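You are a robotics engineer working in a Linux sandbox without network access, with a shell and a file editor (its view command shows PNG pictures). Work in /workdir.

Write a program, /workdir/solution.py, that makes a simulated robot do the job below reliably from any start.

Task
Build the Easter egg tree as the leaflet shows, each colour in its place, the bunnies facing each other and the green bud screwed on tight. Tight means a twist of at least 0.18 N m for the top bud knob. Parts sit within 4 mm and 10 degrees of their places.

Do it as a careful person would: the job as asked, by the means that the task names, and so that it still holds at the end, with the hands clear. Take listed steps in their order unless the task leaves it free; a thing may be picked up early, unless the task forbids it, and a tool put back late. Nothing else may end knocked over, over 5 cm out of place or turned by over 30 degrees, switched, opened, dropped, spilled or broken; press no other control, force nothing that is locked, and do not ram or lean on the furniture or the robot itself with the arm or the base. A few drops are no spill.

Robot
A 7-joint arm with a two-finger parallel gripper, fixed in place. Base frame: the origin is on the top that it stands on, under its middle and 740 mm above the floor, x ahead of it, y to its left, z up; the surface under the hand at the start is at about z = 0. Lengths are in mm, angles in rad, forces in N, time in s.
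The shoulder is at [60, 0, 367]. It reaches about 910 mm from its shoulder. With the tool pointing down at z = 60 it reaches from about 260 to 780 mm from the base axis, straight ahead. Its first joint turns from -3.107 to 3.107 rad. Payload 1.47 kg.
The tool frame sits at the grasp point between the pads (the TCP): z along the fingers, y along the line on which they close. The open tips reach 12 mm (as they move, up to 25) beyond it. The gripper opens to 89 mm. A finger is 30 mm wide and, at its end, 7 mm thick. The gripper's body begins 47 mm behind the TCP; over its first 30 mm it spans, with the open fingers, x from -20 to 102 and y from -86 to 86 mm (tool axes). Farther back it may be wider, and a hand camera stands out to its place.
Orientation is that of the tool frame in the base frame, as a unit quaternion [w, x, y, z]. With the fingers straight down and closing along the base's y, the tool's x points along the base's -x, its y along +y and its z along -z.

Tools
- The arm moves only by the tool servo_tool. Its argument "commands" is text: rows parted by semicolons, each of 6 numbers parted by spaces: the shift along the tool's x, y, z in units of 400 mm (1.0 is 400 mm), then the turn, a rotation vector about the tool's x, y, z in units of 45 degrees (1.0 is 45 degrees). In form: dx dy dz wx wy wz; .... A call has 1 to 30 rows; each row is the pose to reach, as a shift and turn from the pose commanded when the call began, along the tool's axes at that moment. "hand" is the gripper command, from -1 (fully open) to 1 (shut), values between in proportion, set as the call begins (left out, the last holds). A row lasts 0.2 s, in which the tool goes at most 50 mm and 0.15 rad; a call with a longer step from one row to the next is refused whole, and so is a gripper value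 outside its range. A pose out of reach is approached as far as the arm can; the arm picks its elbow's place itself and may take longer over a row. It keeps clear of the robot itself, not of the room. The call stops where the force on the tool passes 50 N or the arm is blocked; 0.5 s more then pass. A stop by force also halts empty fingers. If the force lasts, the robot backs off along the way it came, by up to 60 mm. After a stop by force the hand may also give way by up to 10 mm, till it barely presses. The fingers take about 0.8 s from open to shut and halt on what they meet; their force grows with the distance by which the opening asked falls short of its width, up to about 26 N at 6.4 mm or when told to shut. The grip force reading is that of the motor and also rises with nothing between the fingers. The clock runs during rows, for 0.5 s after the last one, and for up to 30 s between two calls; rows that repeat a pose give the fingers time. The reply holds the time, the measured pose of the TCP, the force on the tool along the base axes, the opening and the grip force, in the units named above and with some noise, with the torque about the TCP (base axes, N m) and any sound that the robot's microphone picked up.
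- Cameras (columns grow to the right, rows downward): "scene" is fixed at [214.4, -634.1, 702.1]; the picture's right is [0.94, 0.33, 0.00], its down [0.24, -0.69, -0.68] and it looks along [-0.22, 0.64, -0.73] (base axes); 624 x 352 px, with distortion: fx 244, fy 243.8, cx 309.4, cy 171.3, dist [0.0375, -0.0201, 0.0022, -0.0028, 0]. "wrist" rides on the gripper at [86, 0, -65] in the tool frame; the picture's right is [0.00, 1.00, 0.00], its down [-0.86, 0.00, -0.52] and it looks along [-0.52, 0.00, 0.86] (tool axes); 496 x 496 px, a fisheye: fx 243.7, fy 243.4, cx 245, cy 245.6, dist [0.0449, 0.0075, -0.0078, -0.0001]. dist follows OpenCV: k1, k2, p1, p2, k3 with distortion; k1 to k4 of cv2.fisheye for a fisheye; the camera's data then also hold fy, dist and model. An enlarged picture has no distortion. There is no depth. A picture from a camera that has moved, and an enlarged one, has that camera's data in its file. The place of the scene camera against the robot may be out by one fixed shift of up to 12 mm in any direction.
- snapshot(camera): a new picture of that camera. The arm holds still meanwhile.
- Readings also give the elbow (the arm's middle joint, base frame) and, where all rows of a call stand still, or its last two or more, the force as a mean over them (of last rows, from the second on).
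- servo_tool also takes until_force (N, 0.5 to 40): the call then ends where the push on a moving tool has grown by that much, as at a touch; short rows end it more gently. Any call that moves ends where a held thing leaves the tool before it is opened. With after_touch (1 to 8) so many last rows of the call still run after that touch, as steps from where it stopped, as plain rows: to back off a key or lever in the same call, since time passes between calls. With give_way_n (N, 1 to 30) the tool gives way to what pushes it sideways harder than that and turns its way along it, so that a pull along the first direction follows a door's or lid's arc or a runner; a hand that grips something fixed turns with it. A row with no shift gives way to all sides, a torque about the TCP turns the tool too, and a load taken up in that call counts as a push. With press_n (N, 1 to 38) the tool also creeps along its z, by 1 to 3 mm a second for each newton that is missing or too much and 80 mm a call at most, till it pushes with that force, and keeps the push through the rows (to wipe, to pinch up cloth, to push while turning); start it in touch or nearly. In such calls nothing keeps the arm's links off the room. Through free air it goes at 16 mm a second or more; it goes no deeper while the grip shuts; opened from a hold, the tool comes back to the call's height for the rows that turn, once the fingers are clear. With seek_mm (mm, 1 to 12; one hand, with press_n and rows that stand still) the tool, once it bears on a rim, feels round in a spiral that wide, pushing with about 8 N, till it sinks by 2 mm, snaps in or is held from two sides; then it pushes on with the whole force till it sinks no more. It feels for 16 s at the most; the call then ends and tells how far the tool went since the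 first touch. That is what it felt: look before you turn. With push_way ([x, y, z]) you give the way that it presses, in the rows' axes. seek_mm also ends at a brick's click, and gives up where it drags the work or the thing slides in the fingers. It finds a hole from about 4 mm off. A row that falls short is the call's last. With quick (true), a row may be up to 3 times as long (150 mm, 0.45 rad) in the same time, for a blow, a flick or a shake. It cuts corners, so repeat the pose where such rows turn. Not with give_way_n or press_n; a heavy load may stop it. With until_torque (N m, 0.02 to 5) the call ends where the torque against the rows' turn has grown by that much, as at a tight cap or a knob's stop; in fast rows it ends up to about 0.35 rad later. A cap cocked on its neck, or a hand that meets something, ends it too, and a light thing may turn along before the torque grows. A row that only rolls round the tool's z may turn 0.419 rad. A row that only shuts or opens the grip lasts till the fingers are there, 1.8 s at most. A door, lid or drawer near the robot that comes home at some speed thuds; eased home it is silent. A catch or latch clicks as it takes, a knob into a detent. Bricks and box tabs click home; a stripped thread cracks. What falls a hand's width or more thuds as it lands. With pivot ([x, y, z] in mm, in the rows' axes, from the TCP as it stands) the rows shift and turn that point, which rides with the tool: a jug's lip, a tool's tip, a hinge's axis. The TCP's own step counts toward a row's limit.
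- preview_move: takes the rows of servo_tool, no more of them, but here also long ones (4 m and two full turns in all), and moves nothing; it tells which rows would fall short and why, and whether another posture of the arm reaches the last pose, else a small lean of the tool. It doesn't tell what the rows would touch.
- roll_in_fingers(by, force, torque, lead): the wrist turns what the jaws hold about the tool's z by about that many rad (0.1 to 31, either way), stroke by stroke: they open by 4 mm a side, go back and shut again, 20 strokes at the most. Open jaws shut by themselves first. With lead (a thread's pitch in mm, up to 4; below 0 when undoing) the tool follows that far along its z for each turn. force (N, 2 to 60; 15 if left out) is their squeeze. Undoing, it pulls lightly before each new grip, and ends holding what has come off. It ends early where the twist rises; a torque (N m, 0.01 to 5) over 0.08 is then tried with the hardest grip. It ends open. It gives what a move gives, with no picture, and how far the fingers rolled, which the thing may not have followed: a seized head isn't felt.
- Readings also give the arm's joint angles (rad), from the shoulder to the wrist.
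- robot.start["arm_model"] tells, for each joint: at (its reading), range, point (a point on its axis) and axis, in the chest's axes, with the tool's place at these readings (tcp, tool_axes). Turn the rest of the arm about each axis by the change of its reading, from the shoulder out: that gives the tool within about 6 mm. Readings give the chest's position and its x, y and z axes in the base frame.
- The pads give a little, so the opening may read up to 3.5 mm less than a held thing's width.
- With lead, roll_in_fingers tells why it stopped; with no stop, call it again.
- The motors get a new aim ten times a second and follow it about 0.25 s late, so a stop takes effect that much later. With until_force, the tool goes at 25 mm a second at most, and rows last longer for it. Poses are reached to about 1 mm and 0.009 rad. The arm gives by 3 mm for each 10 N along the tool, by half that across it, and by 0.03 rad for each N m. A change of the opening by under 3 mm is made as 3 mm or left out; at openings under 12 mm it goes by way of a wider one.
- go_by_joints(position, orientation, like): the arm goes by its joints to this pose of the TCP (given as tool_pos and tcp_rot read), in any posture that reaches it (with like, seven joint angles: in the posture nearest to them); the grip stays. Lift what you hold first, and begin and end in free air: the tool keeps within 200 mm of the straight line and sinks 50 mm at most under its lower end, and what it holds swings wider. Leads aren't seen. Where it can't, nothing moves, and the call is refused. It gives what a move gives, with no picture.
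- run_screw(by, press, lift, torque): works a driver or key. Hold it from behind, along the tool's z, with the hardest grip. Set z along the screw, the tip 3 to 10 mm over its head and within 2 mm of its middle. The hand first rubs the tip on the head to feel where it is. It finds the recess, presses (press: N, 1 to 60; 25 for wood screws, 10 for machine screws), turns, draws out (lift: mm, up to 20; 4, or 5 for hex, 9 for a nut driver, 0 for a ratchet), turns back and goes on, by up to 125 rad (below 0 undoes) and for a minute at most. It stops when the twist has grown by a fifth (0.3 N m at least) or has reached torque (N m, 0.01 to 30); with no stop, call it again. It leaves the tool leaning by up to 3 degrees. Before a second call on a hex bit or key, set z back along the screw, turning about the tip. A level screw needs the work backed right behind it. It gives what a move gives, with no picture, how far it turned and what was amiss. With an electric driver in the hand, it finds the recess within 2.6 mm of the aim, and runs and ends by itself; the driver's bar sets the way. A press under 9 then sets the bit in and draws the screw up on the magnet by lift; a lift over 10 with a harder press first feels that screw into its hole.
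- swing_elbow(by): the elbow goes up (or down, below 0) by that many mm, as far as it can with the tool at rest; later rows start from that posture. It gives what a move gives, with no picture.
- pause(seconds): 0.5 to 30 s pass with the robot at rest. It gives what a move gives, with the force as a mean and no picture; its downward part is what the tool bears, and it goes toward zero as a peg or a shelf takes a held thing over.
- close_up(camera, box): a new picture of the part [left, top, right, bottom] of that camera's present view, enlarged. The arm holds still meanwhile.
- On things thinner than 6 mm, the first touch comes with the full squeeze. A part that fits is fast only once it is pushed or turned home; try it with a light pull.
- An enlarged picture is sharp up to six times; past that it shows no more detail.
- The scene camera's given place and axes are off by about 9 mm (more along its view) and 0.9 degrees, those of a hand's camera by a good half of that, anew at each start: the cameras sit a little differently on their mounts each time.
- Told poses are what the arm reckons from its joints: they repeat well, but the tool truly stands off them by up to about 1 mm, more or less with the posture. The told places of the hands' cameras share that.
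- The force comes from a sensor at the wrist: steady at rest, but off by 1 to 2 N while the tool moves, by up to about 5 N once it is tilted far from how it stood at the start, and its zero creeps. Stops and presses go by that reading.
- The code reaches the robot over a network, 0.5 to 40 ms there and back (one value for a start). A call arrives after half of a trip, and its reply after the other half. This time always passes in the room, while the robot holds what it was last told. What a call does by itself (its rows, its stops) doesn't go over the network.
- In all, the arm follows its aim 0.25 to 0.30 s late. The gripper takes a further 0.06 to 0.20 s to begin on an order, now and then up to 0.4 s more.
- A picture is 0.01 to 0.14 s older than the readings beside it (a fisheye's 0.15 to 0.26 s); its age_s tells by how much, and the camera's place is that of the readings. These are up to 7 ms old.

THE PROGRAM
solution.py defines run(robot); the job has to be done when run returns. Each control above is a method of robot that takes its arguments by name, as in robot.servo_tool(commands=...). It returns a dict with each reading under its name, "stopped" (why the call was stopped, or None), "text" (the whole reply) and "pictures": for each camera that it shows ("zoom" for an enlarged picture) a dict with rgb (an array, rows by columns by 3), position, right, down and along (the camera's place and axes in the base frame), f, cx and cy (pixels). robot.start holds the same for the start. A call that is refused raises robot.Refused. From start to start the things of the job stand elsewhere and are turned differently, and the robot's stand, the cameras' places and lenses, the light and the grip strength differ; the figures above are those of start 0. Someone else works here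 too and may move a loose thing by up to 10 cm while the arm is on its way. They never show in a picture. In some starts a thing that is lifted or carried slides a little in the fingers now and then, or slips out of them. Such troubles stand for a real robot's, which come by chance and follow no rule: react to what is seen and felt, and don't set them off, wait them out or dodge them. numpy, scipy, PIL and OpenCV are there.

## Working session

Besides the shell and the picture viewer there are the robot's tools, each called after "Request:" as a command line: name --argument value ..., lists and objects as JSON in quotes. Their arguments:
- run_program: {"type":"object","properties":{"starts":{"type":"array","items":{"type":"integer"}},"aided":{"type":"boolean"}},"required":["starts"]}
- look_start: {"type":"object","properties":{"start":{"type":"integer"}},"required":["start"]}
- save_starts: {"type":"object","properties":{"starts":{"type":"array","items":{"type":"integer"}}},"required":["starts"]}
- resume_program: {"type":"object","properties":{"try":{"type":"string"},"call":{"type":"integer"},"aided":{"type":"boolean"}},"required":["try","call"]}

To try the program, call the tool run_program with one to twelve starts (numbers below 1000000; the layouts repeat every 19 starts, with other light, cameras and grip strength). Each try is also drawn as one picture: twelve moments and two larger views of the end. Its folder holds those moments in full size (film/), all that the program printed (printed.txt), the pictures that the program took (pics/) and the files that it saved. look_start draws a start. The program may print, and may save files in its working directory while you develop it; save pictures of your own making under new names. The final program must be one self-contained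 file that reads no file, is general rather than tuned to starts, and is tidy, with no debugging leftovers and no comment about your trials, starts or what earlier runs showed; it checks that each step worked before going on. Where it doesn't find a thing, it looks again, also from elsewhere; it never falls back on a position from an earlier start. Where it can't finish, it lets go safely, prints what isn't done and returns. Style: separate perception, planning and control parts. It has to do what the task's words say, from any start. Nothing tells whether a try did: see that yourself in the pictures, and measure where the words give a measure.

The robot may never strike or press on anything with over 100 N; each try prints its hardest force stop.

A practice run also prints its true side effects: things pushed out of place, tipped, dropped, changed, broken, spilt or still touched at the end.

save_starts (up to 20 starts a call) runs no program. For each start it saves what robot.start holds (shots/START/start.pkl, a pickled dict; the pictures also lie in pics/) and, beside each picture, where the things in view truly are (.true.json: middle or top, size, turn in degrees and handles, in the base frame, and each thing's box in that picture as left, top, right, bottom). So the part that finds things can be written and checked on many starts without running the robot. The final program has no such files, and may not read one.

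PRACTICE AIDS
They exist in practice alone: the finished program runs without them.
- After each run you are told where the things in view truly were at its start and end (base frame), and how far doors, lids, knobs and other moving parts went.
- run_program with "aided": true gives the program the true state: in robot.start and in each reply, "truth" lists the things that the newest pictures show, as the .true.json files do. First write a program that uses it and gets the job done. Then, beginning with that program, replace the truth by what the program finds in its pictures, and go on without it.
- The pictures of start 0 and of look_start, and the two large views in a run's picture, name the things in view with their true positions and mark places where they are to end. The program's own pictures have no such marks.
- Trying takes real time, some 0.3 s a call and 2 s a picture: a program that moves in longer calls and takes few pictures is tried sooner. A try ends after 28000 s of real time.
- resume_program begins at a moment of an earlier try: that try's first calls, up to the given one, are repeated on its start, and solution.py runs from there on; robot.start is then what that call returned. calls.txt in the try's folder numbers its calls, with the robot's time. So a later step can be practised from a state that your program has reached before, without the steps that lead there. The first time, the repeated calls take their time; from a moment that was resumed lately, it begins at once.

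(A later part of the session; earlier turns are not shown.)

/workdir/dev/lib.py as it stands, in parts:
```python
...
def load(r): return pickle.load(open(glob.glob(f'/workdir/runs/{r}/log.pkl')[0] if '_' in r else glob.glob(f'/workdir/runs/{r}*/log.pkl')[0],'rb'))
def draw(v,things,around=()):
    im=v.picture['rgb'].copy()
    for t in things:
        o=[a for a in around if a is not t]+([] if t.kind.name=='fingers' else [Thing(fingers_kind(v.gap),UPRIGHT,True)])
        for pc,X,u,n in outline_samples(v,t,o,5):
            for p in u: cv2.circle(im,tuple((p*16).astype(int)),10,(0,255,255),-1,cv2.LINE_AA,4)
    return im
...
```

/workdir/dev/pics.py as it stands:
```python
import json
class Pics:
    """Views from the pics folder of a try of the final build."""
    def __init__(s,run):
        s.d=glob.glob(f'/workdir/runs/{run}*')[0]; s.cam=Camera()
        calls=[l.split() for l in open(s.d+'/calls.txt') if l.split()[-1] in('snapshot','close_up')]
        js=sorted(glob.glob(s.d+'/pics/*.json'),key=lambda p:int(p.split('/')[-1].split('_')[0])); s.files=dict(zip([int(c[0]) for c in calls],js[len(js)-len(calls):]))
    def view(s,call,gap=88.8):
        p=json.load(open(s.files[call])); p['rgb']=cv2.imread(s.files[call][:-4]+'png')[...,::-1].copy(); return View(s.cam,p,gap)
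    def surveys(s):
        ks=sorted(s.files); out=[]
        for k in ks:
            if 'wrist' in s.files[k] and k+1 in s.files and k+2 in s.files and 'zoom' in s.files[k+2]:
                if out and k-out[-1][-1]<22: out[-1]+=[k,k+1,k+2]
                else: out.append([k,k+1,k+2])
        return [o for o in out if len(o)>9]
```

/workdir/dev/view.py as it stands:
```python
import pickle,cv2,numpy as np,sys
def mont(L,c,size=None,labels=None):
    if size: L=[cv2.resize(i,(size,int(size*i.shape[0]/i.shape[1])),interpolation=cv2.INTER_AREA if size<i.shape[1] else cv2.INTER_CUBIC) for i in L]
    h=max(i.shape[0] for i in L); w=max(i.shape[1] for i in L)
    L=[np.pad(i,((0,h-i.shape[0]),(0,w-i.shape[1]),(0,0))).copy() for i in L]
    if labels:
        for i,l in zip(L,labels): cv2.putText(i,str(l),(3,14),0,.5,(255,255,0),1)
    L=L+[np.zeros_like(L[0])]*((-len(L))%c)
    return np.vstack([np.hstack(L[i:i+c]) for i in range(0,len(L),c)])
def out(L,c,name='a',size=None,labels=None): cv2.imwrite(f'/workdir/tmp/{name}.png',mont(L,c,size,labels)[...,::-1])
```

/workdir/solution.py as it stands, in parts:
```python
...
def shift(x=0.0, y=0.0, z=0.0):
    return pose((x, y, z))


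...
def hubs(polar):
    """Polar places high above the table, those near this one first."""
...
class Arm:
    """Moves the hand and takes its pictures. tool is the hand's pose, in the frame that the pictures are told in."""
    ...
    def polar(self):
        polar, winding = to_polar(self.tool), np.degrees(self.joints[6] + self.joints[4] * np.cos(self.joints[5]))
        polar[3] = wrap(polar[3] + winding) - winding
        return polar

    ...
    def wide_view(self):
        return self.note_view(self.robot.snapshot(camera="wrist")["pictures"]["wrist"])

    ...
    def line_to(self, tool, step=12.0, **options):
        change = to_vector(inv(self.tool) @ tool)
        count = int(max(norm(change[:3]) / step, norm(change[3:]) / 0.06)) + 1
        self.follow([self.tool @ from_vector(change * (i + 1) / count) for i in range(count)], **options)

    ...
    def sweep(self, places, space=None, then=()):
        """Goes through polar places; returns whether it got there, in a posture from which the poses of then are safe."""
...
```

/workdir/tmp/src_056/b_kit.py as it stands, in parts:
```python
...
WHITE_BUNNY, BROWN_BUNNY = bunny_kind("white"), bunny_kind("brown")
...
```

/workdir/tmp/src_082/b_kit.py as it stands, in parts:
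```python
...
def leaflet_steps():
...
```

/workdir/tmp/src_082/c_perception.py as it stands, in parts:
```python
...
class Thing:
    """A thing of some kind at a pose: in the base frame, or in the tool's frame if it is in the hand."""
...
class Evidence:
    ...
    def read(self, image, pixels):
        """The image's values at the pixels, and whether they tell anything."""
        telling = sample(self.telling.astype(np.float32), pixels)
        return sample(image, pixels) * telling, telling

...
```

View /workdir/tmp/a.png

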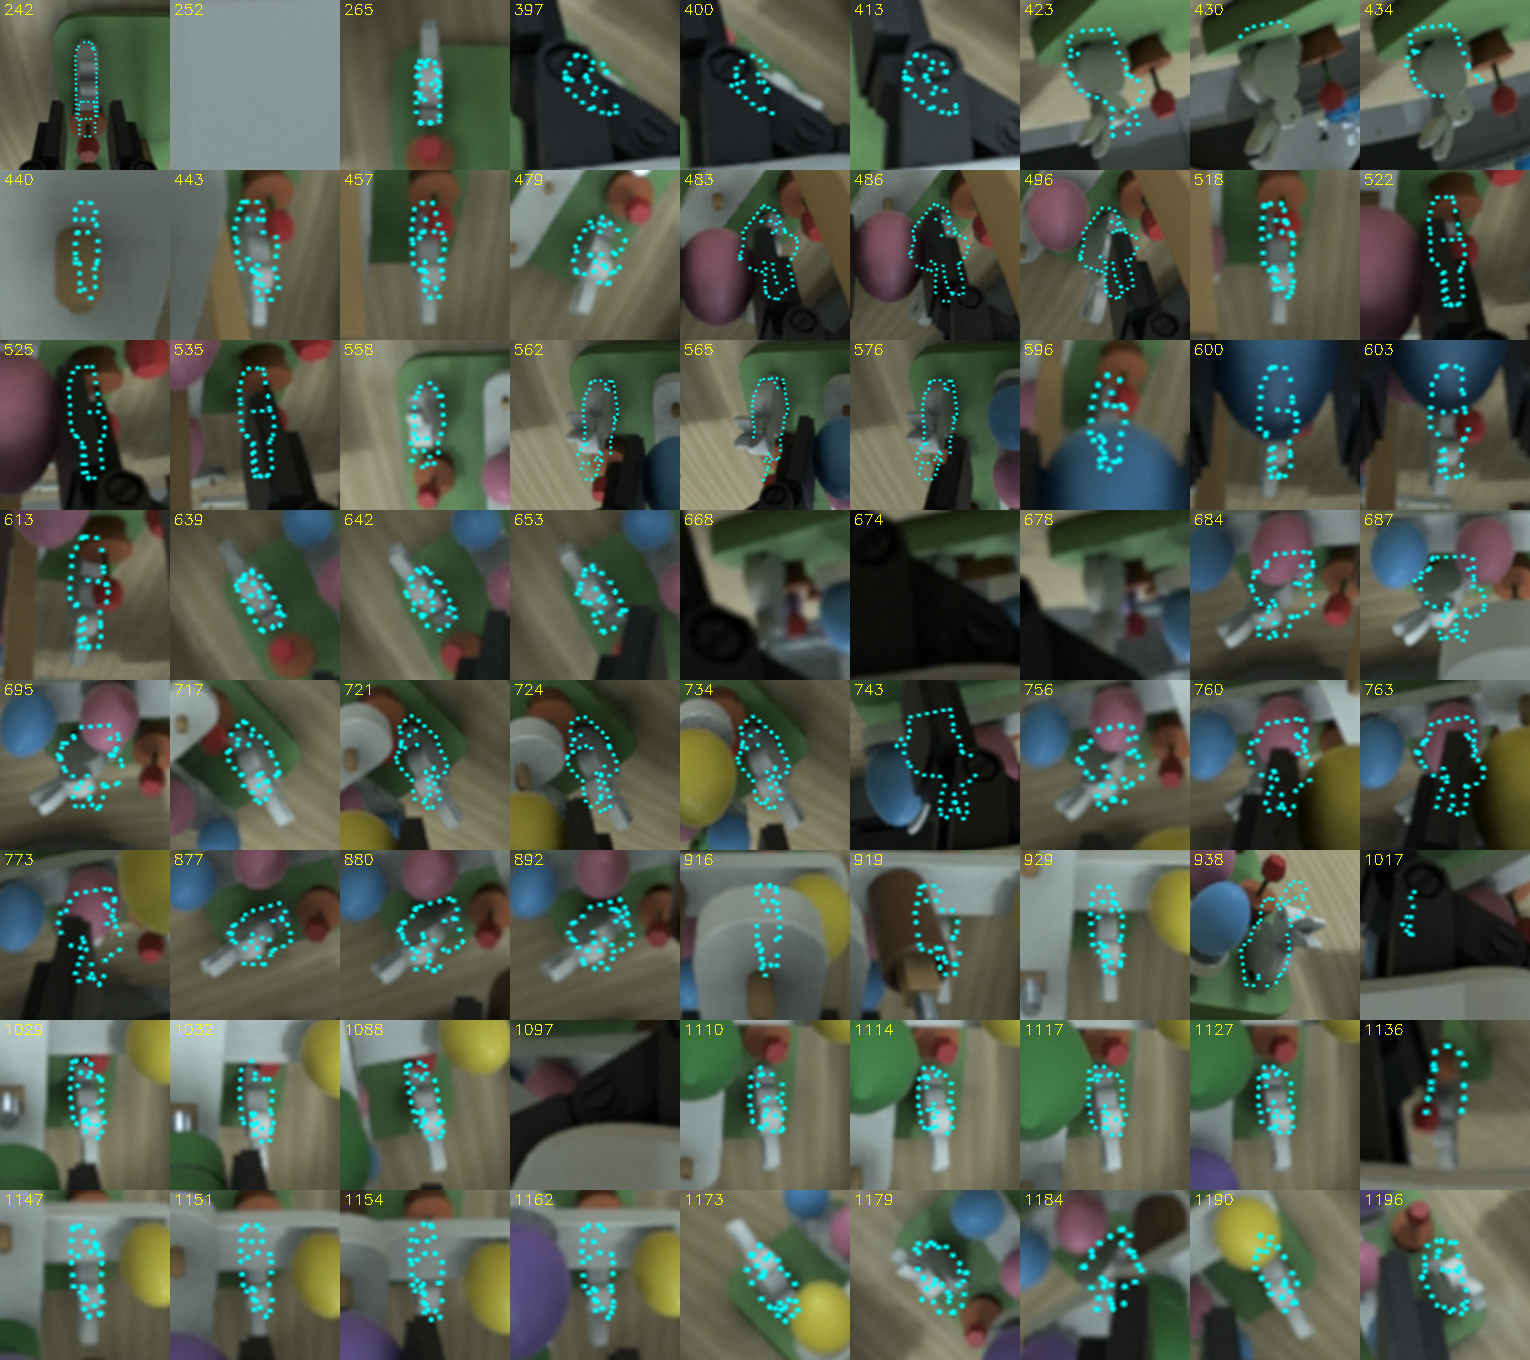

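```bash
cd /workdir; sed -n 222,268p runs/083_start200/calls.txt | tr '\n' ';'; echo; cat src/e_control.py
```

```text
222 273.3 s servo_tool;223 273.3 s close_up;224 273.4 s preview_move;225 277.2 s servo_tool;226 277.2 s snapshot;227 277.3 s preview_move;228 279.7 s servo_tool;229 280.8 s servo_tool;230 280.8 s snapshot;231 280.9 s close_up;232 284.4 s servo_tool;233 284.4 s snapshot;234 284.4 s close_up;235 286.0 s servo_tool;236 287.3 s servo_tool;237 288.6 s servo_tool;238 290.0 s servo_tool;239 292.9 s servo_tool;240 294.9 s servo_tool;241 297.0 s servo_tool;242 297.0 s snapshot;243 297.1 s close_up;244 297.7 s preview_move;245 301.8 s servo_tool;246 303.2 s swing_elbow;247 303.3 s preview_move;248 303.3 s preview_move;249 304.4 s servo_tool;250 304.5 s preview_move;251 309.4 s servo_tool;252 309.5 s snapshot;253 309.5 s close_up;254 311.3 s servo_tool;255 312.7 s servo_tool;256 314.0 s servo_tool;257 315.3 s servo_tool;258 318.5 s servo_tool;259 318.5 s close_up;260 320.1 s servo_tool;261 322.7 s servo_tool;262 322.7 s close_up;263 322.9 s preview_move;264 327.9 s servo_tool;265 327.9 s snapshot;266 328.0 s preview_move;267 330.3 s servo_tool;268 331.5 s servo_tool;


# ======================================================================================
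# Control
# ======================================================================================


class Trouble(Exception):
    """A move or a check went otherwise than planned."""


class Misheld(Trouble):
    """The part in the hand cannot be seated as it is held."""


class Cramped(Trouble):
    """The arm could not follow a move in the posture that it was in."""


class Arm:
    """Moves the hand and takes its pictures. tool is the hand's pose, in the frame that the pictures are told in."""

    ROWS_A_CALL = 20

    def __init__(self, robot):
        self.robot, self.camera = robot, Camera()
        self.offset = np.zeros(3)
        self.held, self.grip_gap, self.release_gap = None, 0.0, 0.0
        self.read(robot.start)
        self.lens = self.wide_view().picture

    def read(self, reply):
        w, x, y, z = reply["tcp_rot"]
        self.told = np.array(reply["tool_pos"], float)
        self.tool = pose(self.told + self.offset, Rotation.from_quat([x, y, z, w]).as_matrix())
        self.joints = np.array(reply["joint angles"], float)
        self.gap, self.squeeze, self.torque = reply["finger_gap"], reply["grip_force"], np.array(reply["ft_torque"])
        return reply

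    @property
    def polar(self):
        polar, winding = to_polar(self.tool), np.degrees(self.joints[6] + self.joints[4] * np.cos(self.joints[5]))
        polar[3] = wrap(polar[3] + winding) - winding
        return polar

    @property
    def load(self):
        return moved_balls(self.held.pose, part_balls(self.held.kind)) if self.held else None

    # ---- Pictures -------------------------------------------------------------------------------

    def note_view(self, picture):
        view = View(self.camera, picture, self.gap, self.held)
        self.tool, self.offset = view.tool, view.tool[:3, 3] - self.told
        return view

    def wide_view(self):
        return self.note_view(self.robot.snapshot(camera="wrist")["pictures"]["wrist"])

    def enlarged_view(self, centre, half):
        size = np.array(self.lens["rgb"].shape[1::-1])
        centre = np.clip(centre, half + 1, size - half - 1)
        box = [int(value) for value in np.r_[centre - half, centre + half]]
        return self.note_view(self.robot.close_up(camera="wrist", box=box)["pictures"]["zoom"])

    def view_of(self, points, margin=6):
        """An enlarged view that takes in these points of the base frame."""
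        local = apply(inv(self.tool @ self.camera.mount), points)
        pixels = project(self.lens, np.vstack([local + sign * margin * axis for sign in (-1, 1) for axis in np.eye(3)[:2]]))
        return self.enlarged_view((pixels.min(0) + pixels.max(0)) / 2, np.clip(np.ptp(pixels, axis=0).max() / 2, 42, 120))

    # ---- Moves ----------------------------------------------------------------------------------

    @staticmethod
    def rows(moves):
        vectors = np.array([to_vector(move) for move in moves])
        for last, this in itertools.pairwise(vectors[:, 3:]):
            if norm(this - last) > np.pi:  # past half a turn, the turn goes on the same way
                this -= 2 * np.pi * unit(this)
        return ";".join(" ".join(f"{value:.6f}" for value in row) for row in vectors / np.repeat([400, np.pi / 4], 3))

    def command(self, name, **arguments):
        """Calls one of the robot's moving controls; returns why it was stopped, if it was."""
        try:
            reply = self.read(getattr(self.robot, name)(**arguments))
        except self.robot.Refused as refusal:
            raise Trouble(f"a move was refused: {refusal}") from refusal
        if self.held and (self.gap < self.grip_gap - 5 or "left the tool" in (reply["stopped"] or "")):
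            lost, self.held = self.held, None
            raise Trouble(f"the {lost.kind.name} has slipped out of the hand")
        return reply["stopped"]

    def servo(self, moves, **options):
        """Runs moves that are given in the tool's frame."""
        return self.command("servo_tool", commands=self.rows(moves), **options)

    def follow(self, tools, **options):
        """Goes through poses in free air and comes to rest at the last."""
        for first in range(0, len(tools), self.ROWS_A_CALL):
            part = tools[first:first + self.ROWS_A_CALL]
            stopped = self.servo([inv(self.tool) @ tool for tool in part + part[-1:] * 2], **options)
            if stopped:
                raise (Cramped if "robot's body" in stopped else Trouble)(f"a move was stopped: {stopped}")
            if norm(self.tool[:3, 3] - part[-1][:3, 3]) > 6:
                raise Cramped("a move fell short")

    def line_to(self, tool, step=12.0, **options):
        change = to_vector(inv(self.tool) @ tool)
        count = int(max(norm(change[:3]) / step, norm(change[3:]) / 0.06)) + 1
        self.follow([self.tool @ from_vector(change * (i + 1) / count) for i in range(count)], **options)

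    def settle_at(self, tool):
        """Goes the short way to a pose. The arm ignores tiny steps, so each correction is a small hop."""
        self.line_to(tool, 6)
        for _ in range(3):
            miss = to_vector(inv(tool) @ self.tool)
            if norm(self.tool[:2, 3] - tool[:2, 3]) > 0.25 or np.degrees(norm(miss[3:])) > 0.3:
                self.follow([shift(0, 0, 2.5) @ tool, tool])

    def raise_elbow(self):
        """The elbow drifts as the arm moves; this brings it back to where the planner expects it."""
        plain = likely_posture(self.tool)
        drop = 0 if plain is None else skeleton(plain)[1][2] - skeleton(self.joints)[1][2]
        if drop > 20:
            self.command("swing_elbow", by=float(min(drop, 400)))

    def can_follow(self, places, then=()):
        """Whether the arm can go through these polar places and then through those poses."""
        tools = [tool for a, b in itertools.pairwise([self.polar, *places]) for tool in polar_line(a, b, 160, 40)]
        try:
            reply = self.robot.preview_move(commands=self.rows([inv(self.tool) @ tool for tool in [*tools, *then]]))
        except self.robot.Refused:
            return False
        return "would fall short" not in reply

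    def sweep(self, places, space=None, then=()):
        """Goes through polar places; returns whether it got there, in a posture from which the poses of then are safe."""
        legs = [polar_line(a, b, 32, 7) for a, b in itertools.pairwise([self.polar, *places])]
        tools = [tool for leg in legs for tool in leg + leg[-1:]]
        while tools:
            part = tools[:self.ROWS_A_CALL]
            count = space.free_run(self.joints, part) if space else len(part)
            if count < len(part):  # stop early, so that the elbow can be put right first
                count -= count // 3
            if not count:
                return False
            try:
                self.follow(tools[:count])
            except Cramped:
                return False
            self.raise_elbow()
            del tools[:count]
        ahead = [tool for last in then for tool in polar_line(self.polar, to_polar(last), 15, 7)]
        return not space or space.free_run(self.joints, ahead) == len(ahead)

    def try_sweep(self, places):
        """Goes through polar places, without regard to the room, if they are in reach; returns whether it did."""
        return self.can_follow(places) and self.sweep(places)

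    def take_route(self, space, goal, then=()):
        """Goes to a polar place on a free route; returns whether it got there."""
        options = itertools.islice(routes(space, self.polar, goal, self.gap, self.load), 6)
        places = next((places for places in options if self.can_follow(places, then)), None)
        return places is not None and self.sweep(places, space, then)

    def rise(self, space):
        """Goes straight up as far as it can: that way is free even if things round the hand have been moved."""
        polar, places = self.polar, []
        floor = min(space.clearance(self.tool, self.gap, self.load) - 1, 8)
        for height in np.arange(polar[2] + 15, 300, 15):
            place = np.r_[polar[:2], height, polar[3:]]
            joints = likely_posture(from_polar(place))
            if joints is None or space.clearance(from_polar(place), self.gap, self.load, joints) < floor:
                break
            places.append(place)
        highest = next((place for place in places[::-3] if self.can_follow([place])), None)
        if highest is not None:
            self.sweep([highest], space)

    def edge_out(self, space):
        """Where the arm's own body bars all routes, works upward step by step; returns whether it got into free air."""
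        for _ in range(3):
            places = way_up(space, self.polar, self.joints, self.gap, self.load, self.can_follow)
            if places is None or self.sweep(places, space):
                break
        return self.tool[2, 3] > FREE_AIR

    def unwind(self, space):
        """Rises into free air and, if the arm has wound or folded itself up, takes it by its joints to a plain posture."""
        folded = not any(self.take_route(space, hub) for hub in hubs(self.polar))
        if folded and self.tool[2, 3] < FREE_AIR and not self.edge_out(space):
            return
        for attempt in range(4):
            if not folded and abs(self.joints[[2, 4]]).max() < 1.3:
                return
            with contextlib.suppress(Trouble):
                for chain in unwinding_ways(space, self.joints, self.gap, self.load)[attempt:attempt + 1]:
                    for joints in chain:
                        tool = tool_at(joints)
                        x, y, z, w = Rotation.from_matrix(tool[:3, :3]).as_quat()
                        self.command("go_by_joints", position=tool[:3, 3].tolist(), orientation=[w, x, y, z],
                                     like=joints.tolist())
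                    folded = False

    def try_travel(self, space, tool, then=()):
        """Goes to a pose on a free route, if need be unwinding the wrist on the way; returns whether it did."""
        if abs(self.joints[4]) < 2.3 and self.take_route(space, to_polar(tool), then):
            return True
        for _ in range(2):
            self.unwind(space)
            before = self.joints
            if self.take_route(space, to_polar(tool), then):
                return True
            if self.joints is before:
                break
        return False

    def travel(self, space, tool, then=()):
        if not self.try_travel(space, tool, then):
            raise Trouble("there is no free route")

    def feel(self, way, steps, force, **options):
        """Goes along a way of the base frame in these steps till something resists; returns whether it did."""
        along = self.tool[:3, :3].T @ way
        for first in range(0, len(steps), 28):
            distances = np.cumsum(steps[first:first + 28])
            if self.servo([pose(along * distance) for distance in distances], until_force=force, **options):
                return True
        return False

    def roll(self, home, opening, **options):
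        """Turns what is between the fingers, then winds the open hand back to home; returns whether the twist rose."""
        stopped = self.command("roll_in_fingers", **options)
        self.set_gap(opening)
        if not self.sweep([to_polar(home)]):
            raise Trouble("the hand cannot turn back")
        self.settle_at(home)
        return "twist" in (stopped or "")

    def twist(self):
        """Grips hard, turns on a little about the tool's axis and opens again; returns the torque that held against it."""

        def torques(move, count):
            for _ in range(count):
                self.servo(move)
                yield self.torque @ self.tool[:3, 2]

        gap, at_rest = self.gap, np.mean(list(torques([UPRIGHT] * 2, 3)))
        self.set_gap(0)
        strongest = sorted(torques([turn("z", 1.5)], 8))[:3]
        self.set_gap(gap)
        return at_rest - np.mean(strongest)

    @contextlib.contextmanager
    def way_back(self):
        """If what follows goes wrong, the hand comes straight back to where it is now."""
        tool, gap = self.tool, self.gap
        try:
            yield
        except Trouble:
            if not self.held:
                self.set_gap(max(gap, self.gap))
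            self.line_to(tool, 5)
            raise

    def set_gap(self, gap):
        self.servo([UPRIGHT] * 3, hand=float(np.clip(1 - 2 * gap / WIDEST_GAP, -1, 1)))
```

```bash
cd /workdir; sed -n 330,640p src/d_planning.py
```

```text
    if likely_posture(ends[1]) is None or end_room[1] < -2:
        return

    @functools.cache
    def room_along(a, b, plenty):
        for tool in polar_line(np.array(a), np.array(b), 14, 4):
            needed = min([plenty] + [room + plenty / 130 * norm(tool[:2, 3] - end[:2, 3]) for room, end in zip(end_room, ends)])
            joints = likely_posture(tool)
            if joints is None or space.clearance(tool, gap, load, joints) < needed:
                return False
        return True

    def is_clear(a, b, plenty=20):
        return room_along(tuple(a), tuple(b), plenty)

    def raised(polar, height, radii=(0, 1e3)):
        return np.r_[polar[0], np.clip(polar[1], *radii), max(polar[2], height), polar[3:]]

    if is_clear(start, goal):
        yield [goal]
    for height, radii, lift in itertools.product(
            (110, 170, 240, 300, 360, 420), ((240, 650), (330, 450), (340, 350), (430, 450)), (1e3, 40)):
        up, down = ([end, raised(end, min(height, end[2] + lift)), raised(end, height, radii)] for end in (start, goal))
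        legs = [(a, b) for a, b in itertools.pairwise(up + down[::-1]) if abs(b - a).max() > 0.01]
        if all(is_clear(*leg) for leg in legs):
            yield [b for _, b in legs]
    for plenty in (18, 12, 7):
        places = explore(start, goal, functools.partial(is_clear, plenty=plenty))
        if places:
            yield places


def hubs(polar):
    """Polar places high above the table, those near this one first."""
    azimuth, radius, _, spin, tilt, _ = polar
    near = [(azimuth, np.clip(radius, 345, 400), 380, spin, np.clip(tilt, -10, 31), 0),
            (azimuth, 400, 340, np.clip(spin, -120, 120), 0, 0), (azimuth, 450, 330, spin, tilt, 0)]
    inward = [(share * azimuth, reach, 380, spin / 2, tilt / 2, 0) for share in (0.7, 0.4, 0.1) for reach in (400, 330)]
    return np.array(near + inward)


def short_steps(polar):
    """The polar places one step from this one: up, back along the tool, level, or with the tool turned."""
    tool = from_polar(polar)
    level = [apply(turn("z", polar[0] + angle), (1, 0, 0)) for angle in (0, 90, -90, 180)]
    places = [to_polar(pose(way * 35) @ tool) for way in (UP, -tool[:3, 2], *level)]
    for place in places:
        place[3] = polar[3] + wrap(place[3] - polar[3])
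    return places + [polar + [0, 0, 0, spin, tilt, 0] for spin, tilt in ((25, 0), (-25, 0), (0, -15))]


def way_up(space, start, joints, gap, load, can_follow):
    """Short steps from a cramped posture into free air, or None; the search goes on from what is highest and farthest out."""
    floor = min(space.clearance(from_polar(start), gap, load, joints) - 1, 8)
    chains, seen = [(0, [], start, joints)], [from_polar(start)]
    while chains and len(seen) < 200:
        chains.sort(key=lambda chain: -chain[0])
        _, places, last, joints = chains.pop()
        if last[2] > FREE_AIR + 20:
            return places
        for place in short_steps(last):
            tools = polar_line(last, place, 8, 4)
            if any(alike(tools[-1], other) for other in seen):
                continue
            along = list(tracked(joints, tools))
            if all(space.clearance(tool, gap, load, posture) >= floor for tool, posture in zip(tools, along)):
                seen.append(tools[-1])
                if can_follow(places + [place]):
                    cost = 8 * len(places) - place[2] - min(place[1], 400) / 2
                    chains.append((cost, places + [place], place, along[-1]))
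    return None


def unwinding_ways(space, joints, gap, load=None):
    """Chains of postures in free air from a wound-up posture to a plain one, the roomiest first.

    Where the straight ways are blocked, they are bent more and more at random.
    """
    azimuth, _, _, spin, _, _ = to_polar(tool_at(joints))
    chance, found = np.random.default_rng(0), []
    for bend in (0, 0.3, 0.5, 0.7, 0.7, 1, 1):
        for share, radius, height, fold in itertools.product((1, 0.6, 0.2), (345, 420), (380, 450), (0, 0.3, -0.3)):
            plain = likely_posture(from_polar((share * azimuth, radius, height, np.clip(spin, -120, 120), 0, 0)))
            if plain is None:
                continue
            bulge = bend * chance.normal(0, [1, 0.6, 0.6, 0.6, 0.6, 0.6, 0]) + [0, 0, 0, fold, 0, 0, 0]
            chain = (np.linspace(joints, plain, 21) + np.outer(np.sin(np.linspace(0, np.pi, 21)), bulge)).clip(*JOINT_LIMITS)
            room = min(space.clearance(tool_at(posture), gap, load, posture) for posture in chain[2:])
            if room > 10:
                found.append((share - abs(fold) - 5 * bend + min(room, 40), chain[4::4]))
        if len(found) >= 4:
            break
    return [chain for _, chain in sorted(found, key=lambda way: -way[0])]


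def viewpoint(target, distance, spin, tilt):
    """The pose of the tool from which the camera looks straight at the target; farther off where the arm is cramped."""
    tool = from_polar((heading(target - FIRST_AXIS), 0, 0, spin, tilt, 0))
    for extra in (0, 50, 100, 150):
        tool[:3, 3] = target - tool[:3, :3] @ apply(CAMERA_MOUNT, (0, 0, distance + extra))
        joints = likely_posture(tool)
        if joints is not None and joints[3] < 2.97 and swivel(joints) < 50:
            break
    return tool


# ---- Grasps -------------------------------------------------------------------------------------

HOVER = 65.0  # how far from a part the hand stops to look at it
SEATING_TILTS = (-25, -12, 0, 12, 25, 35, 45, 55, 63, 72)  # further down, the camera would only graze the part's place
TABLE_TILTS = (-45, -40, -35, *SEATING_TILTS)
TABLE_GAP = 1.8  # how near the fingers may come to the table


@dataclass(eq=False)
class Hold:
    """A place to hold a part."""

    point: tuple
    width: float
    floor: float  # how low on the part the fingers may come as it is seated
    turn: tuple = ("z", 0)  # of the closing line from the part's y
    cost: float = 0.0
    pad_x: float = 0.0  # where across the pads it is best held
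    pad_depth: float = 12.0  # and how far back from the fingertips
    overhang: float = 0.0  # how much wider the hand has to open to pass the rest of the part
    least_slant: float = 0.0  # of the tool to the part's axis
    slack: float = 0.0  # how much narrower the part may get by turning between the fingers


def holds(kind):
    length, _, height = np.ptp(kind.points, axis=0)
    end_to_end = Hold((0, 0, height / 2), height, 0, ("x", 90), cost=8)
    if kind in EGGS.values():
        return [Hold((0, 0, 16.5), 32.2, 2.5), end_to_end]
    if kind is TULIP:
        return [Hold((0, 0, 23.7), 32, SOCKET_DEPTH + 2.5)]
    if kind is BUD:
        return [Hold((0, 0, 27), 31.2, 3, pad_depth=19), end_to_end]
    if kind is SHORT_SLEEVE:
        return [Hold((0, 0, 15), 28, 2), end_to_end]
    if kind is LONG_SLEEVE:
        return [Hold((0, 0, 30), 28, 3), Hold((0, 0, 38), 28, 3, cost=0.4, pad_x=-6), end_to_end]
    if kind in BUNNIES:
        tail_and_belly = [Hold((-4.1, y, 22.5), 43, SOCKET_DEPTH + 2, ("z", 90), cost=6, overhang=14, least_slant=50)
                          for y in (-2.5, 2.5)]
        return [Hold((3, 0, 36), 14, SOCKET_DEPTH + 3), Hold((15, 0, 42.5), 14, SOCKET_DEPTH + 3, cost=4), *tail_and_belly]
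    return [Hold((x, 0, 7.5), 28, 1.8, cost=abs(x) / 40) for x in (0, 25, 40, 55, 70, 85) if x < length / 2 - 20]


def pad_point(hold, rooms):
    """Where on the pad the hold goes: well inside it, with the fingers off the ground. rooms: (tilt, height) pairs."""
    tip = fingertip(hold.width)
    options = sorted(itertools.product((0, -3, 3, -6, 6, -9, 9, -11, 11), (19, 15, 12, 10, 8, 6.5, 5, 4)),
                     key=lambda option: (option[0] - hold.pad_x) ** 2 / 2 + (hold.pad_depth - option[1]) ** 2)
    for x, depth in options:
        slopes = [(np.sin(np.radians(tilt)), np.cos(np.radians(tilt)), room) for tilt, room in rooms]
        if all((depth - 2) * cos + 13.5 * abs(sin) + x * sin + 2 <= room for sin, cos, room in slopes):
            return x, tip - depth
    return None


@dataclass(eq=False)
class Transfer:
    """A way to move a part: the tool's pose in the part's frame, the poses of the part, and the way in and out."""

    cost: float
    part: Thing
    hold: Hold
    grasp: np.ndarray
    start: np.ndarray
    goal: np.ndarray
    way_out: np.ndarray
    opening: float


def same_poses(kind, frame):
    """The poses in which a part of that kind looks the same; a round part that lies keeps its y level."""
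    period = kind.period or (15 if frame[2, 2] > 0.9 else 360)
    return [frame @ turn("z", angle) for angle in np.arange(0, 360, period)]


def leans(part):
    """The attitudes in which a part may be set down: from each it rocks or falls upright by itself."""
    if part.upright:
        return [UPRIGHT]
    if part.kind in BRANCHES:
        return [turn("x", 48 * np.sign(part.pose[2, 1]))]
    return [turn("y", angle) for angle in (0, 15, -15)]


def settled(kind, frame):
    """Where a part ends that is let go on the table: if it only leans, it tips upright about its lowest point."""
    if frame[2, 2] < (0.5 if kind in BRANCHES else 0.9):
        return frame
    pivot, upright = kind.points[apply(frame, kind.points)[:, 2].argmin()], turn("z", heading(frame[:2, 0]))
    return shift(*(apply(frame, pivot) - apply(upright, pivot))[:2]) @ upright


def waiting_poses(space, kind, spot, lean, seat=None):
    """Standing poses on a spot; with a seat, those that are turned to the arm about as the seat is."""
    angles = np.arange(0, 360, 15)
    if kind.period and seat is not None:
        angle = heading(seat[:2, 0]) - heading(seat[:3, 3] - FIRST_AXIS) + heading(spot - FIRST_AXIS)
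        angles = [angle + play + half_turn for play in (0, -25, 25) for half_turn in range(0, 360, kind.period)]
    frames = [pose(spot) @ turn("z", angle) @ kind.resting(lean) for angle in angles]
    return [frame for frame in frames if space.has_room(kind, frame)]


def lying_poses(space, part, spot):
    """The poses on a spot in which a part lies about as it does now and from which it is easiest to stand up."""
    kind, found = part.kind, []
    attitude = max(kind.lying, key=lambda lying: lying[2, :3] @ part.pose[2, :3])
    for angle in range(0, 360, 45):
        goal = pose(spot) @ turn("z", angle) @ kind.resting(pose(rotation=part.pose[:3, :3]) if kind in BRANCHES else attitude)
        onward = [waiting_poses(space, kind, spot, lean)[::2] for lean in leans(part) if space.has_room(kind, goal)]
        costs = [transfer.cost for goals in onward for transfer in transfers(space, Thing(kind, goal), goals, 40, TABLE_TILTS)]
        found += [(min(costs), goal)] if costs else []
    return [goal for _, goal in sorted(found, key=lambda option: option[0])[:3]]


def resting_places(space, held, near, gap, opening):
    """Poses on the table in which the held part can be put down, the best first: standing, or else as it hangs."""
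    found = []
    for spot, standing, angle in itertools.product(space.free_spots(held.kind, near), (True, False), range(0, 360, 30)):
        tool = pose(spot) @ turn("z", angle) @ (inv(held.pose) if standing else DOWN)
        fingers = moved_balls(tool, finger_balls(round(gap)))[:, 2].min() - 2
        tool = shift(0, 0, -min(fingers, apply(tool @ held.pose, held.kind.points)[:, 2].min())) @ tool
        effort = space.effort([tool, shift(0, 0, 50) @ tool], opening) if tool[2, 2] < -0.15 else None
        if effort is not None and space.has_room(held.kind, tool @ held.pose):
            found.append((effort + 20 * (not standing), tool @ held.pose))
    return [goal for _, goal in sorted(found, key=lambda option: option[0])[:4]]


def tilt_of(tool):
    return np.degrees(np.arctan2(tool[2, 0], -tool[2, 2]))


def face_grasps(branch):
    """Like grasps, for a branch on its edge or its back: the fingers come over its upper edge, between the pegs."""
    side, pegs = np.sign(branch.pose[2, 1]), np.array([solid.centre[0] for solid in branch.kind.solids[1:]])
    for x, flip in itertools.product((0, -30, 30, -84, 84), (0, 180)):
        if abs(pegs - x).min() > 22 and abs(x) < pegs.max():
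            hold = Hold((x, 3 * side, BRANCH_THICKNESS / 2), BRANCH_THICKNESS, 0)
            head_on = shift(*hold.point) @ turn("x", -90 * side) @ turn("z", flip) @ DOWN
            yield abs(x) / 30, hold, head_on @ shift(0, 0, -fingertip(hold.width)), [branch.pose]


def grasps(part, goal, tilts):
    """(cost, hold, grasp, fitting poses of the part) for taking a part and setting it at goal with the tool at a tilt."""
    kind, itself = part.kind, Obstacles([part])
    if kind in BRANCHES and not part.upright:
        yield from face_grasps(part) if goal[2, 2] < 0.9 else ()
        return
    attitude = UPRIGHT if goal[2, 2] > 0.995 else kind.resting(pose(rotation=goal[:3, :3]))
    on_table = apply(goal, kind.points)[:, 2].min() < 5
    for hold, flip, tilt in itertools.product(holds(kind), (0,) if part.upright and not kind.period else (0, 180), tilts):
        head_on = shift(*hold.point) @ turn(*hold.turn) @ turn("z", flip) @ DOWN
        slant = wrap(tilt - tilt_of(attitude @ head_on))
        aim = head_on @ turn("y", slant)
        starts = [start for start in same_poses(kind, part.pose) if abs((start @ aim)[2, 1]) < 0.2]
        if not starts or abs((attitude @ aim)[2, 1]) > 0.2 or abs(slant) < hold.least_slant:
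            continue
        first = starts[0] @ aim
        pad = pad_point(hold, [(tilt_of(first), first[2, 3] - apply(part.pose, kind.points)[:, 2].min() - TABLE_GAP),
                               (tilt, (attitude @ aim)[2, 3] - (TABLE_GAP if on_table else hold.floor))])
        if pad is None or not -50 < tilt_of(first) < 80:
            continue
        grasp = aim @ shift(-pad[0], 0, -pad[1])
        if itself.distances(moved_balls(starts[0] @ grasp, HOUSING_BALLS)).min() >= 3:
            yield hold.cost + (tilt / 35) ** 2 + (fingertip(hold.width) - pad[1] < 6) * 0.5, hold, grasp, starts


def ways_down(space, goals, grasp, width, rise):
    """For each goal onto which a part can be lowered by rise: (cost, that goal)."""
    heights = np.linspace(0, rise, int(rise / 20) + 2)
    for goal in goals:
        effort = space.effort([shift(0, 0, height) @ goal @ grasp for height in heights], width + 8)
        if effort is not None:
            yield effort, goal


def ways_in(space, starts, grasp, width):
    """For each pose of the part that can be taken: (cost, that pose, the way out, the fingers' opening)."""
    for start in starts:
        tool = start @ grasp
        overhung = space.base.distances(np.array([[*start[:2, 3], 86, 0]]))[0] < 45
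        way = unit(UP - tool[:3, 2] * (20 if abs(tool[2, 1]) > 0.3 else 4 if overhung else 0.5))
        for extra, cost in ((13, 0), (7, 1.5)):
            effort = space.effort([pose(way * d) @ tool for d in (0, 15, 35, HOVER)], width + extra)
            if effort is not None:
                yield effort + cost, start, way, width + extra
                break


def cheapest(options, count):
    return sorted(options, key=lambda option: option[0])[:count]


def typical_cost(options):
    """The mean cost of the three cheapest options, with a high price for each that is lacking."""
    return np.mean(([option[0] for option in cheapest(options, 3)] + [30] * 3)[:3])


def transfers(space, part, goals, rise, tilts):
    """All ways to take a part and lower it by rise onto one of the goals, the best first."""
    found = []
    for cost, hold, grasp, starts in grasps(part, goals[0], tilts) if goals else ():
        width = hold.width + hold.overhang
        places = cheapest(ways_down(space, goals, grasp, width, rise), 3)
        picks = cheapest(ways_in(space, starts, grasp, width), 3) if places else []
```

```bash
cd /workdir; cat dev/make.py; ls dev; sed -n 640,720p src/d_planning.py
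```

```text
"""make.py [final] | [resume RUN CALL] [hook FILE]"""
import glob,sys,pickle,numpy as np
a=sys.argv[1:]; s=''.join(open(f).read() for f in sorted(glob.glob('/workdir/src/[a-f]_*.py')))
if 'final' not in a:
    res='None'
    if 'resume' in a:
        i=a.index('resume'); L=pickle.load(open(sorted(glob.glob(f'/workdir/runs/{a[i+1]}*/log.pkl'))[0],'rb')); print(sorted(L['states']))
        res='__import__("pickle").loads(%r)'%pickle.dumps(L['states'][int(a[i+2])])
    s+='\nRESUME = '+res+'\nDEV_HOOK = lambda job: job.run()\n'+open('/workdir/dev/suffix.py').read()
    if 'hook' in a: s+=open(a[a.index('hook')+1]).read()
compile(s,'solution.py','exec'); open('/workdir/solution.py','w').write(s)
P8.pkl
base.py
calls.py
ed.py
elbow.py
ends.py
h_again.py
h_bar.py
h_bud.py
h_drop.py
h_fold.py
h_fold2.py
h_four.py
h_pv.py
h_route.py
h_slip.py
h_stand.py
kin.py
lib.py
m1.py
m2.py
m3.py
m4.py
m5.py
make.py
meas.py
n
oracle_test.py
oracle_test2.py
pics.py
poses.py
shapefit.py
show.py
suffix.py
survey_test.py
t200.py
t_cal.py
t_col.py
t_det.py
t_find.py
t_leaf.py
t_leaf2.py
t_mem.py
t_plan.py
t_roll.py
t_roll2.py
t_tw.py
truth.py
view.py
vis0.py
        picks = cheapest(ways_in(space, starts, grasp, width), 3) if places else []
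        found += [Transfer(cost + pick[0] + place[0], part, hold, grasp, pick[1], place[1], *pick[2:])
                  for pick in picks for place in places]
    return sorted(found, key=lambda transfer: transfer.cost)


def rough_transfers(space, part):
    """Ways to lift out a small part whose holds are blocked: the fingers close on it at any angle, and it may turn."""
    itself, found = Obstacles([part]), []
    points = [holds(part.kind)[0].point] + [(0, 0, 9), (6, 0, 62)] * (part.kind in BUNNIES)
    for point, angle, tilt, aside, depth in itertools.product(
            points, range(0, 360, 15), (-35, -15, 0, 20, 40, 60), (0, -8, 8), (11, 4.5)):
        aim = pose(apply(part.pose, point)) @ turn("z", angle) @ DOWN @ turn("y", tilt)
        tool = aim @ shift(aside, 0, depth - fingertip(30))
        if moved_balls(tool, finger_balls(30))[:, 2].min() - 2 < TABLE_GAP or space.clearance(tool, 30) < 1:
            continue
        width = next((gap for gap in range(20, 78, 2)
                      if itself.distances(moved_balls(tool, np.r_[finger_balls(gap + 4), HOUSING_BALLS])).min() > 1), None)
        if width:
            hold, grasp = Hold(point, width, 0, slack=width - 12), inv(part.pose) @ tool
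            cost = width / 2 + abs(aside) / 4 - depth / 3
            found += [Transfer(cost + effort, part, hold, grasp, part.pose, part.pose, way, opening)
                      for effort, _, way, opening in ways_in(space, [part.pose], grasp, width)]
    return found


def step_transfers(space, part, step, seat):
    """All ways to take a part to the seat of a step, the best first."""
    return transfers(space, part, same_poses(step.kind, seat), step.depth + 30, (0,) if step.kind is BUD else SEATING_TILTS)


def seatings(space, step, seat):
    """The three easiest ways to lower a part onto its seat, wherever it was taken: (cost, the tool's pose, its opening)."""
    found, goals = [], same_poses(step.kind, seat)[::1 if step.kind.period else 2]
    for cost, hold, grasp, _ in cheapest(grasps(Thing(step.kind, UPRIGHT), seat, SEATING_TILTS), None):
        if len(found) < 3 or cost < found[-1][0]:
            width = hold.width + hold.overhang
            ways = ways_down(space, goals, grasp, width, step.depth + 30)
            found = cheapest(found + [(cost + effort, goal @ grasp, width + 8) for effort, goal in ways], 3)
    return found


def pickings(space, part):
    """All ways to take a part, wherever it is to go: (cost, the tool's pose, its opening)."""
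    return [(cost + effort, start @ grasp, opening) for cost, hold, grasp, starts in grasps(part, part.pose, TABLE_TILTS)
            for effort, start, _, opening in ways_in(space, starts, grasp, hold.width + hold.overhang)]


def hemmed_in(scene, steps):
    """The loose parts that will be much harder to take when their turn comes, as the tree will stand in the way."""
    found, around_stand = [], moved_balls(scene.stand.pose, part_balls(STAND)) + [0, 0, 0, 170]
    for part in in_the_way(scene.loose, around_stand):
        turn_of = max(i for i, step in enumerate(steps) if step.kind is part.kind)
        tree = [Thing(step.kind, scene.stand.pose @ step.seat) for step in steps[:turn_of] if step not in scene.built]
        later = typical_cost(pickings(Space(scene.fixtures() + tree, scene.table), part))
        if later > 8 and later > typical_cost(pickings(Space(scene.fixtures(), scene.table), part)) + 4:
            found.append(part)
    return found


def relay_places(space, part, step, seat):
    """For the spots from which a part is easiest to take to its seat, the poses in which to stand it there."""
    kind, found = part.kind, []
    for spot in space.free_spots(kind, part.centre, 16):
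        frames = waiting_poses(space, kind, spot, UPRIGHT, seat)
        for group in [[frame] for frame in frames] if kind.period or not frames else [frames]:
            onward = step_transfers(space, Thing(kind, group[0]), step, seat)[:6]
            if onward and (norm((spot - part.centre)[:2]) > 40 or kind.period and group[0][:3, 0] @ part.pose[:3, 0] < 0.9):
                found.append((np.mean([transfer.cost for transfer in onward]) + 6 - len(onward), group))
    return [group for _, group in cheapest(found, 6)]


# ---- The stand's place --------------------------------------------------------------------------

LOW_SEAT = 50.0  # seats below this height are the ones that may be out of reach
FOLDED_RADIUS = 190.0  # nearer to its first axis than this, the arm has little room to turn the hand
FINGER_ROOM = 15.0  # what is kept free round the stand, so that the parts next to it can still be taken


def post_grasps(space, frame):
    """The three best (cost, grasp) for lifting the stand by its post; it hangs steadiest if the fingers close along its y."""
```

```bash
cd /workdir; python3 dev/make.py final; cat >> solution.py <<'E'


def run(robot):
    arm = Arm(robot)
    print(arm.polar.round(1), arm.gap)
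    LIFT = 0
    if LIFT:
        arm.line_to(shift(0, 0, LIFT) @ arm.tool, 8)
        print(arm.polar.round(1))
    print(arm.sweep([hubs(arm.polar)[0]]), arm.polar.round(1))
    print(arm.sweep([np.array([-55, 300, 290, 0, 0, 0])]))
    arm.wide_view()
E
```

```text
(no output)
```

Request:
resume_program --try "083_start200" --call 243 --aided true

```text
start 200: the program ran to its end; ended at 307 s after 5 calls; force stops 0; side effects: none; picture: runs/084_start200/film.png
truly, at the start (base frame, mm): tree stand middle [241.0, -106.0, 97.0], turned -89.0 degrees; short trunk sleeve middle [126.0, 325.0, 11.0], turned -20.0 degrees; long branch middle [314.0, 80.0, 12.0], turned 171.0 degrees; painted egg middle [561.0, -301.0, 21.0], turned -107.0 degrees; painted egg middle [602.0, -204.0, 21.0], turned -43.0 degrees; painted egg middle [420.0, -527.0, 21.0], turned 59.0 degrees; painted egg middle [191.0, -575.0, 21.0], turned 17.0 degrees; long trunk sleeve middle [81.0, 393.0, 25.0], turned 131.0 degrees; medium branch middle [347.0, 203.0, 12.0], turned 35.0 degrees; painted egg middle [192.0, -491.0, 21.0], turned -93.0 degrees; painted egg middle [383.0, -113.0, 21.0], turned 148.0 degrees; long trunk sleeve middle [386.0, 398.0, 25.0], turned 162.0 degrees; short branch middle [258.0, 335.0, 12.0], turned -13.0 degrees; painted egg middle [326.0, -356.0, 21.0], turned -156.0 degrees; painted egg middle [82.0, -373.0, 21.0], turned 140.0 degrees; wooden bunny middle [368.0, -279.0, 38.0], turned -72.0 degrees
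truly, at the end (base frame, mm): tree stand middle [243.0, -196.0, 97.0], turned -101.0 degrees; short trunk sleeve middle [126.0, 325.0, 11.0], turned -20.0 degrees; long branch middle [314.0, 80.0, 12.0], turned 171.0 degrees; painted egg middle [561.0, -301.0, 21.0], turned -107.0 degrees; painted egg middle [602.0, -204.0, 21.0], turned -43.0 degrees; painted egg middle [420.0, -527.0, 21.0], turned 59.0 degrees; painted egg middle [191.0, -575.0, 21.0], turned 17.0 degrees; long trunk sleeve middle [81.0, 393.0, 25.0], turned 131.0 degrees; medium branch middle [347.0, 203.0, 12.0], turned 35.0 degrees; painted egg middle [192.0, -491.0, 21.0], turned -93.0 degrees; painted egg middle [383.0, -113.0, 21.0], turned 148.0 degrees; long trunk sleeve middle [386.0, 398.0, 25.0], turned 162.0 degrees; short branch middle [258.0, 335.0, 12.0], turned -13.0 degrees; painted egg middle [326.0, -356.0, 21.0], turned -156.0 degrees; painted egg middle [82.0, -373.0, 21.0], turned 140.0 degrees; wooden bunny middle [230.0, -90.0, 54.0], turned -102.0 degrees
[-33.6 197.4 105.6 111.4   4.8  -0.2] 24.4
True [-3.350e+01  3.450e+02  3.802e+02  1.112e+02  4.800e+00 -1.000e-01]
True
```

```bash
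cd /workdir; sed -i 's/    LIFT = 0/    LIFT = 25/' solution.py
```

```text
(no output)
```

Request:
resume_program --try "083_start200" --call 243 --aided true

```text
start 200: the program ran to its end; ended at 308 s after 6 calls; force stops 0; side effects: none; picture: runs/085_start200/film.png
truly, at the start (base frame, mm): tree stand middle [241.0, -106.0, 97.0], turned -89.0 degrees; short trunk sleeve middle [126.0, 325.0, 11.0], turned -20.0 degrees; long branch middle [314.0, 80.0, 12.0], turned 171.0 degrees; painted egg middle [561.0, -301.0, 21.0], turned -107.0 degrees; painted egg middle [602.0, -204.0, 21.0], turned -43.0 degrees; painted egg middle [420.0, -527.0, 21.0], turned 59.0 degrees; painted egg middle [191.0, -575.0, 21.0], turned 17.0 degrees; long trunk sleeve middle [81.0, 393.0, 25.0], turned 131.0 degrees; medium branch middle [347.0, 203.0, 12.0], turned 35.0 degrees; painted egg middle [192.0, -491.0, 21.0], turned -93.0 degrees; painted egg middle [383.0, -113.0, 21.0], turned 148.0 degrees; long trunk sleeve middle [386.0, 398.0, 25.0], turned 162.0 degrees; short branch middle [258.0, 335.0, 12.0], turned -13.0 degrees; painted egg middle [326.0, -356.0, 21.0], turned -156.0 degrees; painted egg middle [82.0, -373.0, 21.0], turned 140.0 degrees; wooden bunny middle [368.0, -279.0, 38.0], turned -72.0 degrees
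truly, at the end (base frame, mm): tree stand middle [243.0, -196.0, 97.0], turned -101.0 degrees; short trunk sleeve middle [126.0, 325.0, 11.0], turned -20.0 degrees; long branch middle [314.0, 80.0, 12.0], turned 171.0 degrees; painted egg middle [561.0, -301.0, 21.0], turned -107.0 degrees; painted egg middle [602.0, -204.0, 21.0], turned -43.0 degrees; painted egg middle [420.0, -527.0, 21.0], turned 59.0 degrees; painted egg middle [191.0, -575.0, 21.0], turned 17.0 degrees; long trunk sleeve middle [81.0, 393.0, 25.0], turned 131.0 degrees; medium branch middle [347.0, 203.0, 12.0], turned 35.0 degrees; painted egg middle [192.0, -491.0, 21.0], turned -93.0 degrees; painted egg middle [383.0, -113.0, 21.0], turned 148.0 degrees; long trunk sleeve middle [386.0, 398.0, 25.0], turned 162.0 degrees; short branch middle [258.0, 335.0, 12.0], turned -13.0 degrees; painted egg middle [326.0, -356.0, 21.0], turned -156.0 degrees; painted egg middle [82.0, -373.0, 21.0], turned 140.0 degrees; wooden bunny middle [230.0, -90.0, 54.0], turned -102.0 degrees
[-33.6 197.6 105.8 111.4   4.8  -0.2] 24.4
[-33.6 197.6 131.  111.5   4.8  -0.2]
True [-3.340e+01  3.447e+02  3.796e+02  1.113e+02  4.700e+00 -1.000e-01]
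True
```

```bash
cd /workdir; cat > dev/t200b.py <<'E'
exec(open('/workdir/dev/lib.py').read()); exec(open('/workdir/dev/pics.py').read())
P=Pics('083_start200'); sp,P.cam.error,P.cam.wood=pickle.load(open('/workdir/tmp/s200.pkl','rb'))
seat=sp@leaflet_steps()[2].seat; t=Thing(WHITE_BUNNY,seat)
ks=[k for k in sorted(P.files) if 212<k<245]; print(ks)
out([draw(P.view(k,24),[t]) if k>240 else P.view(k).picture['rgb'] for k in ks],4,'a',size=400,labels=ks)
E
python3 dev/t200b.py
```

```text
[213, 214, 220, 223, 226, 230, 231, 233, 234, 242, 243]
```

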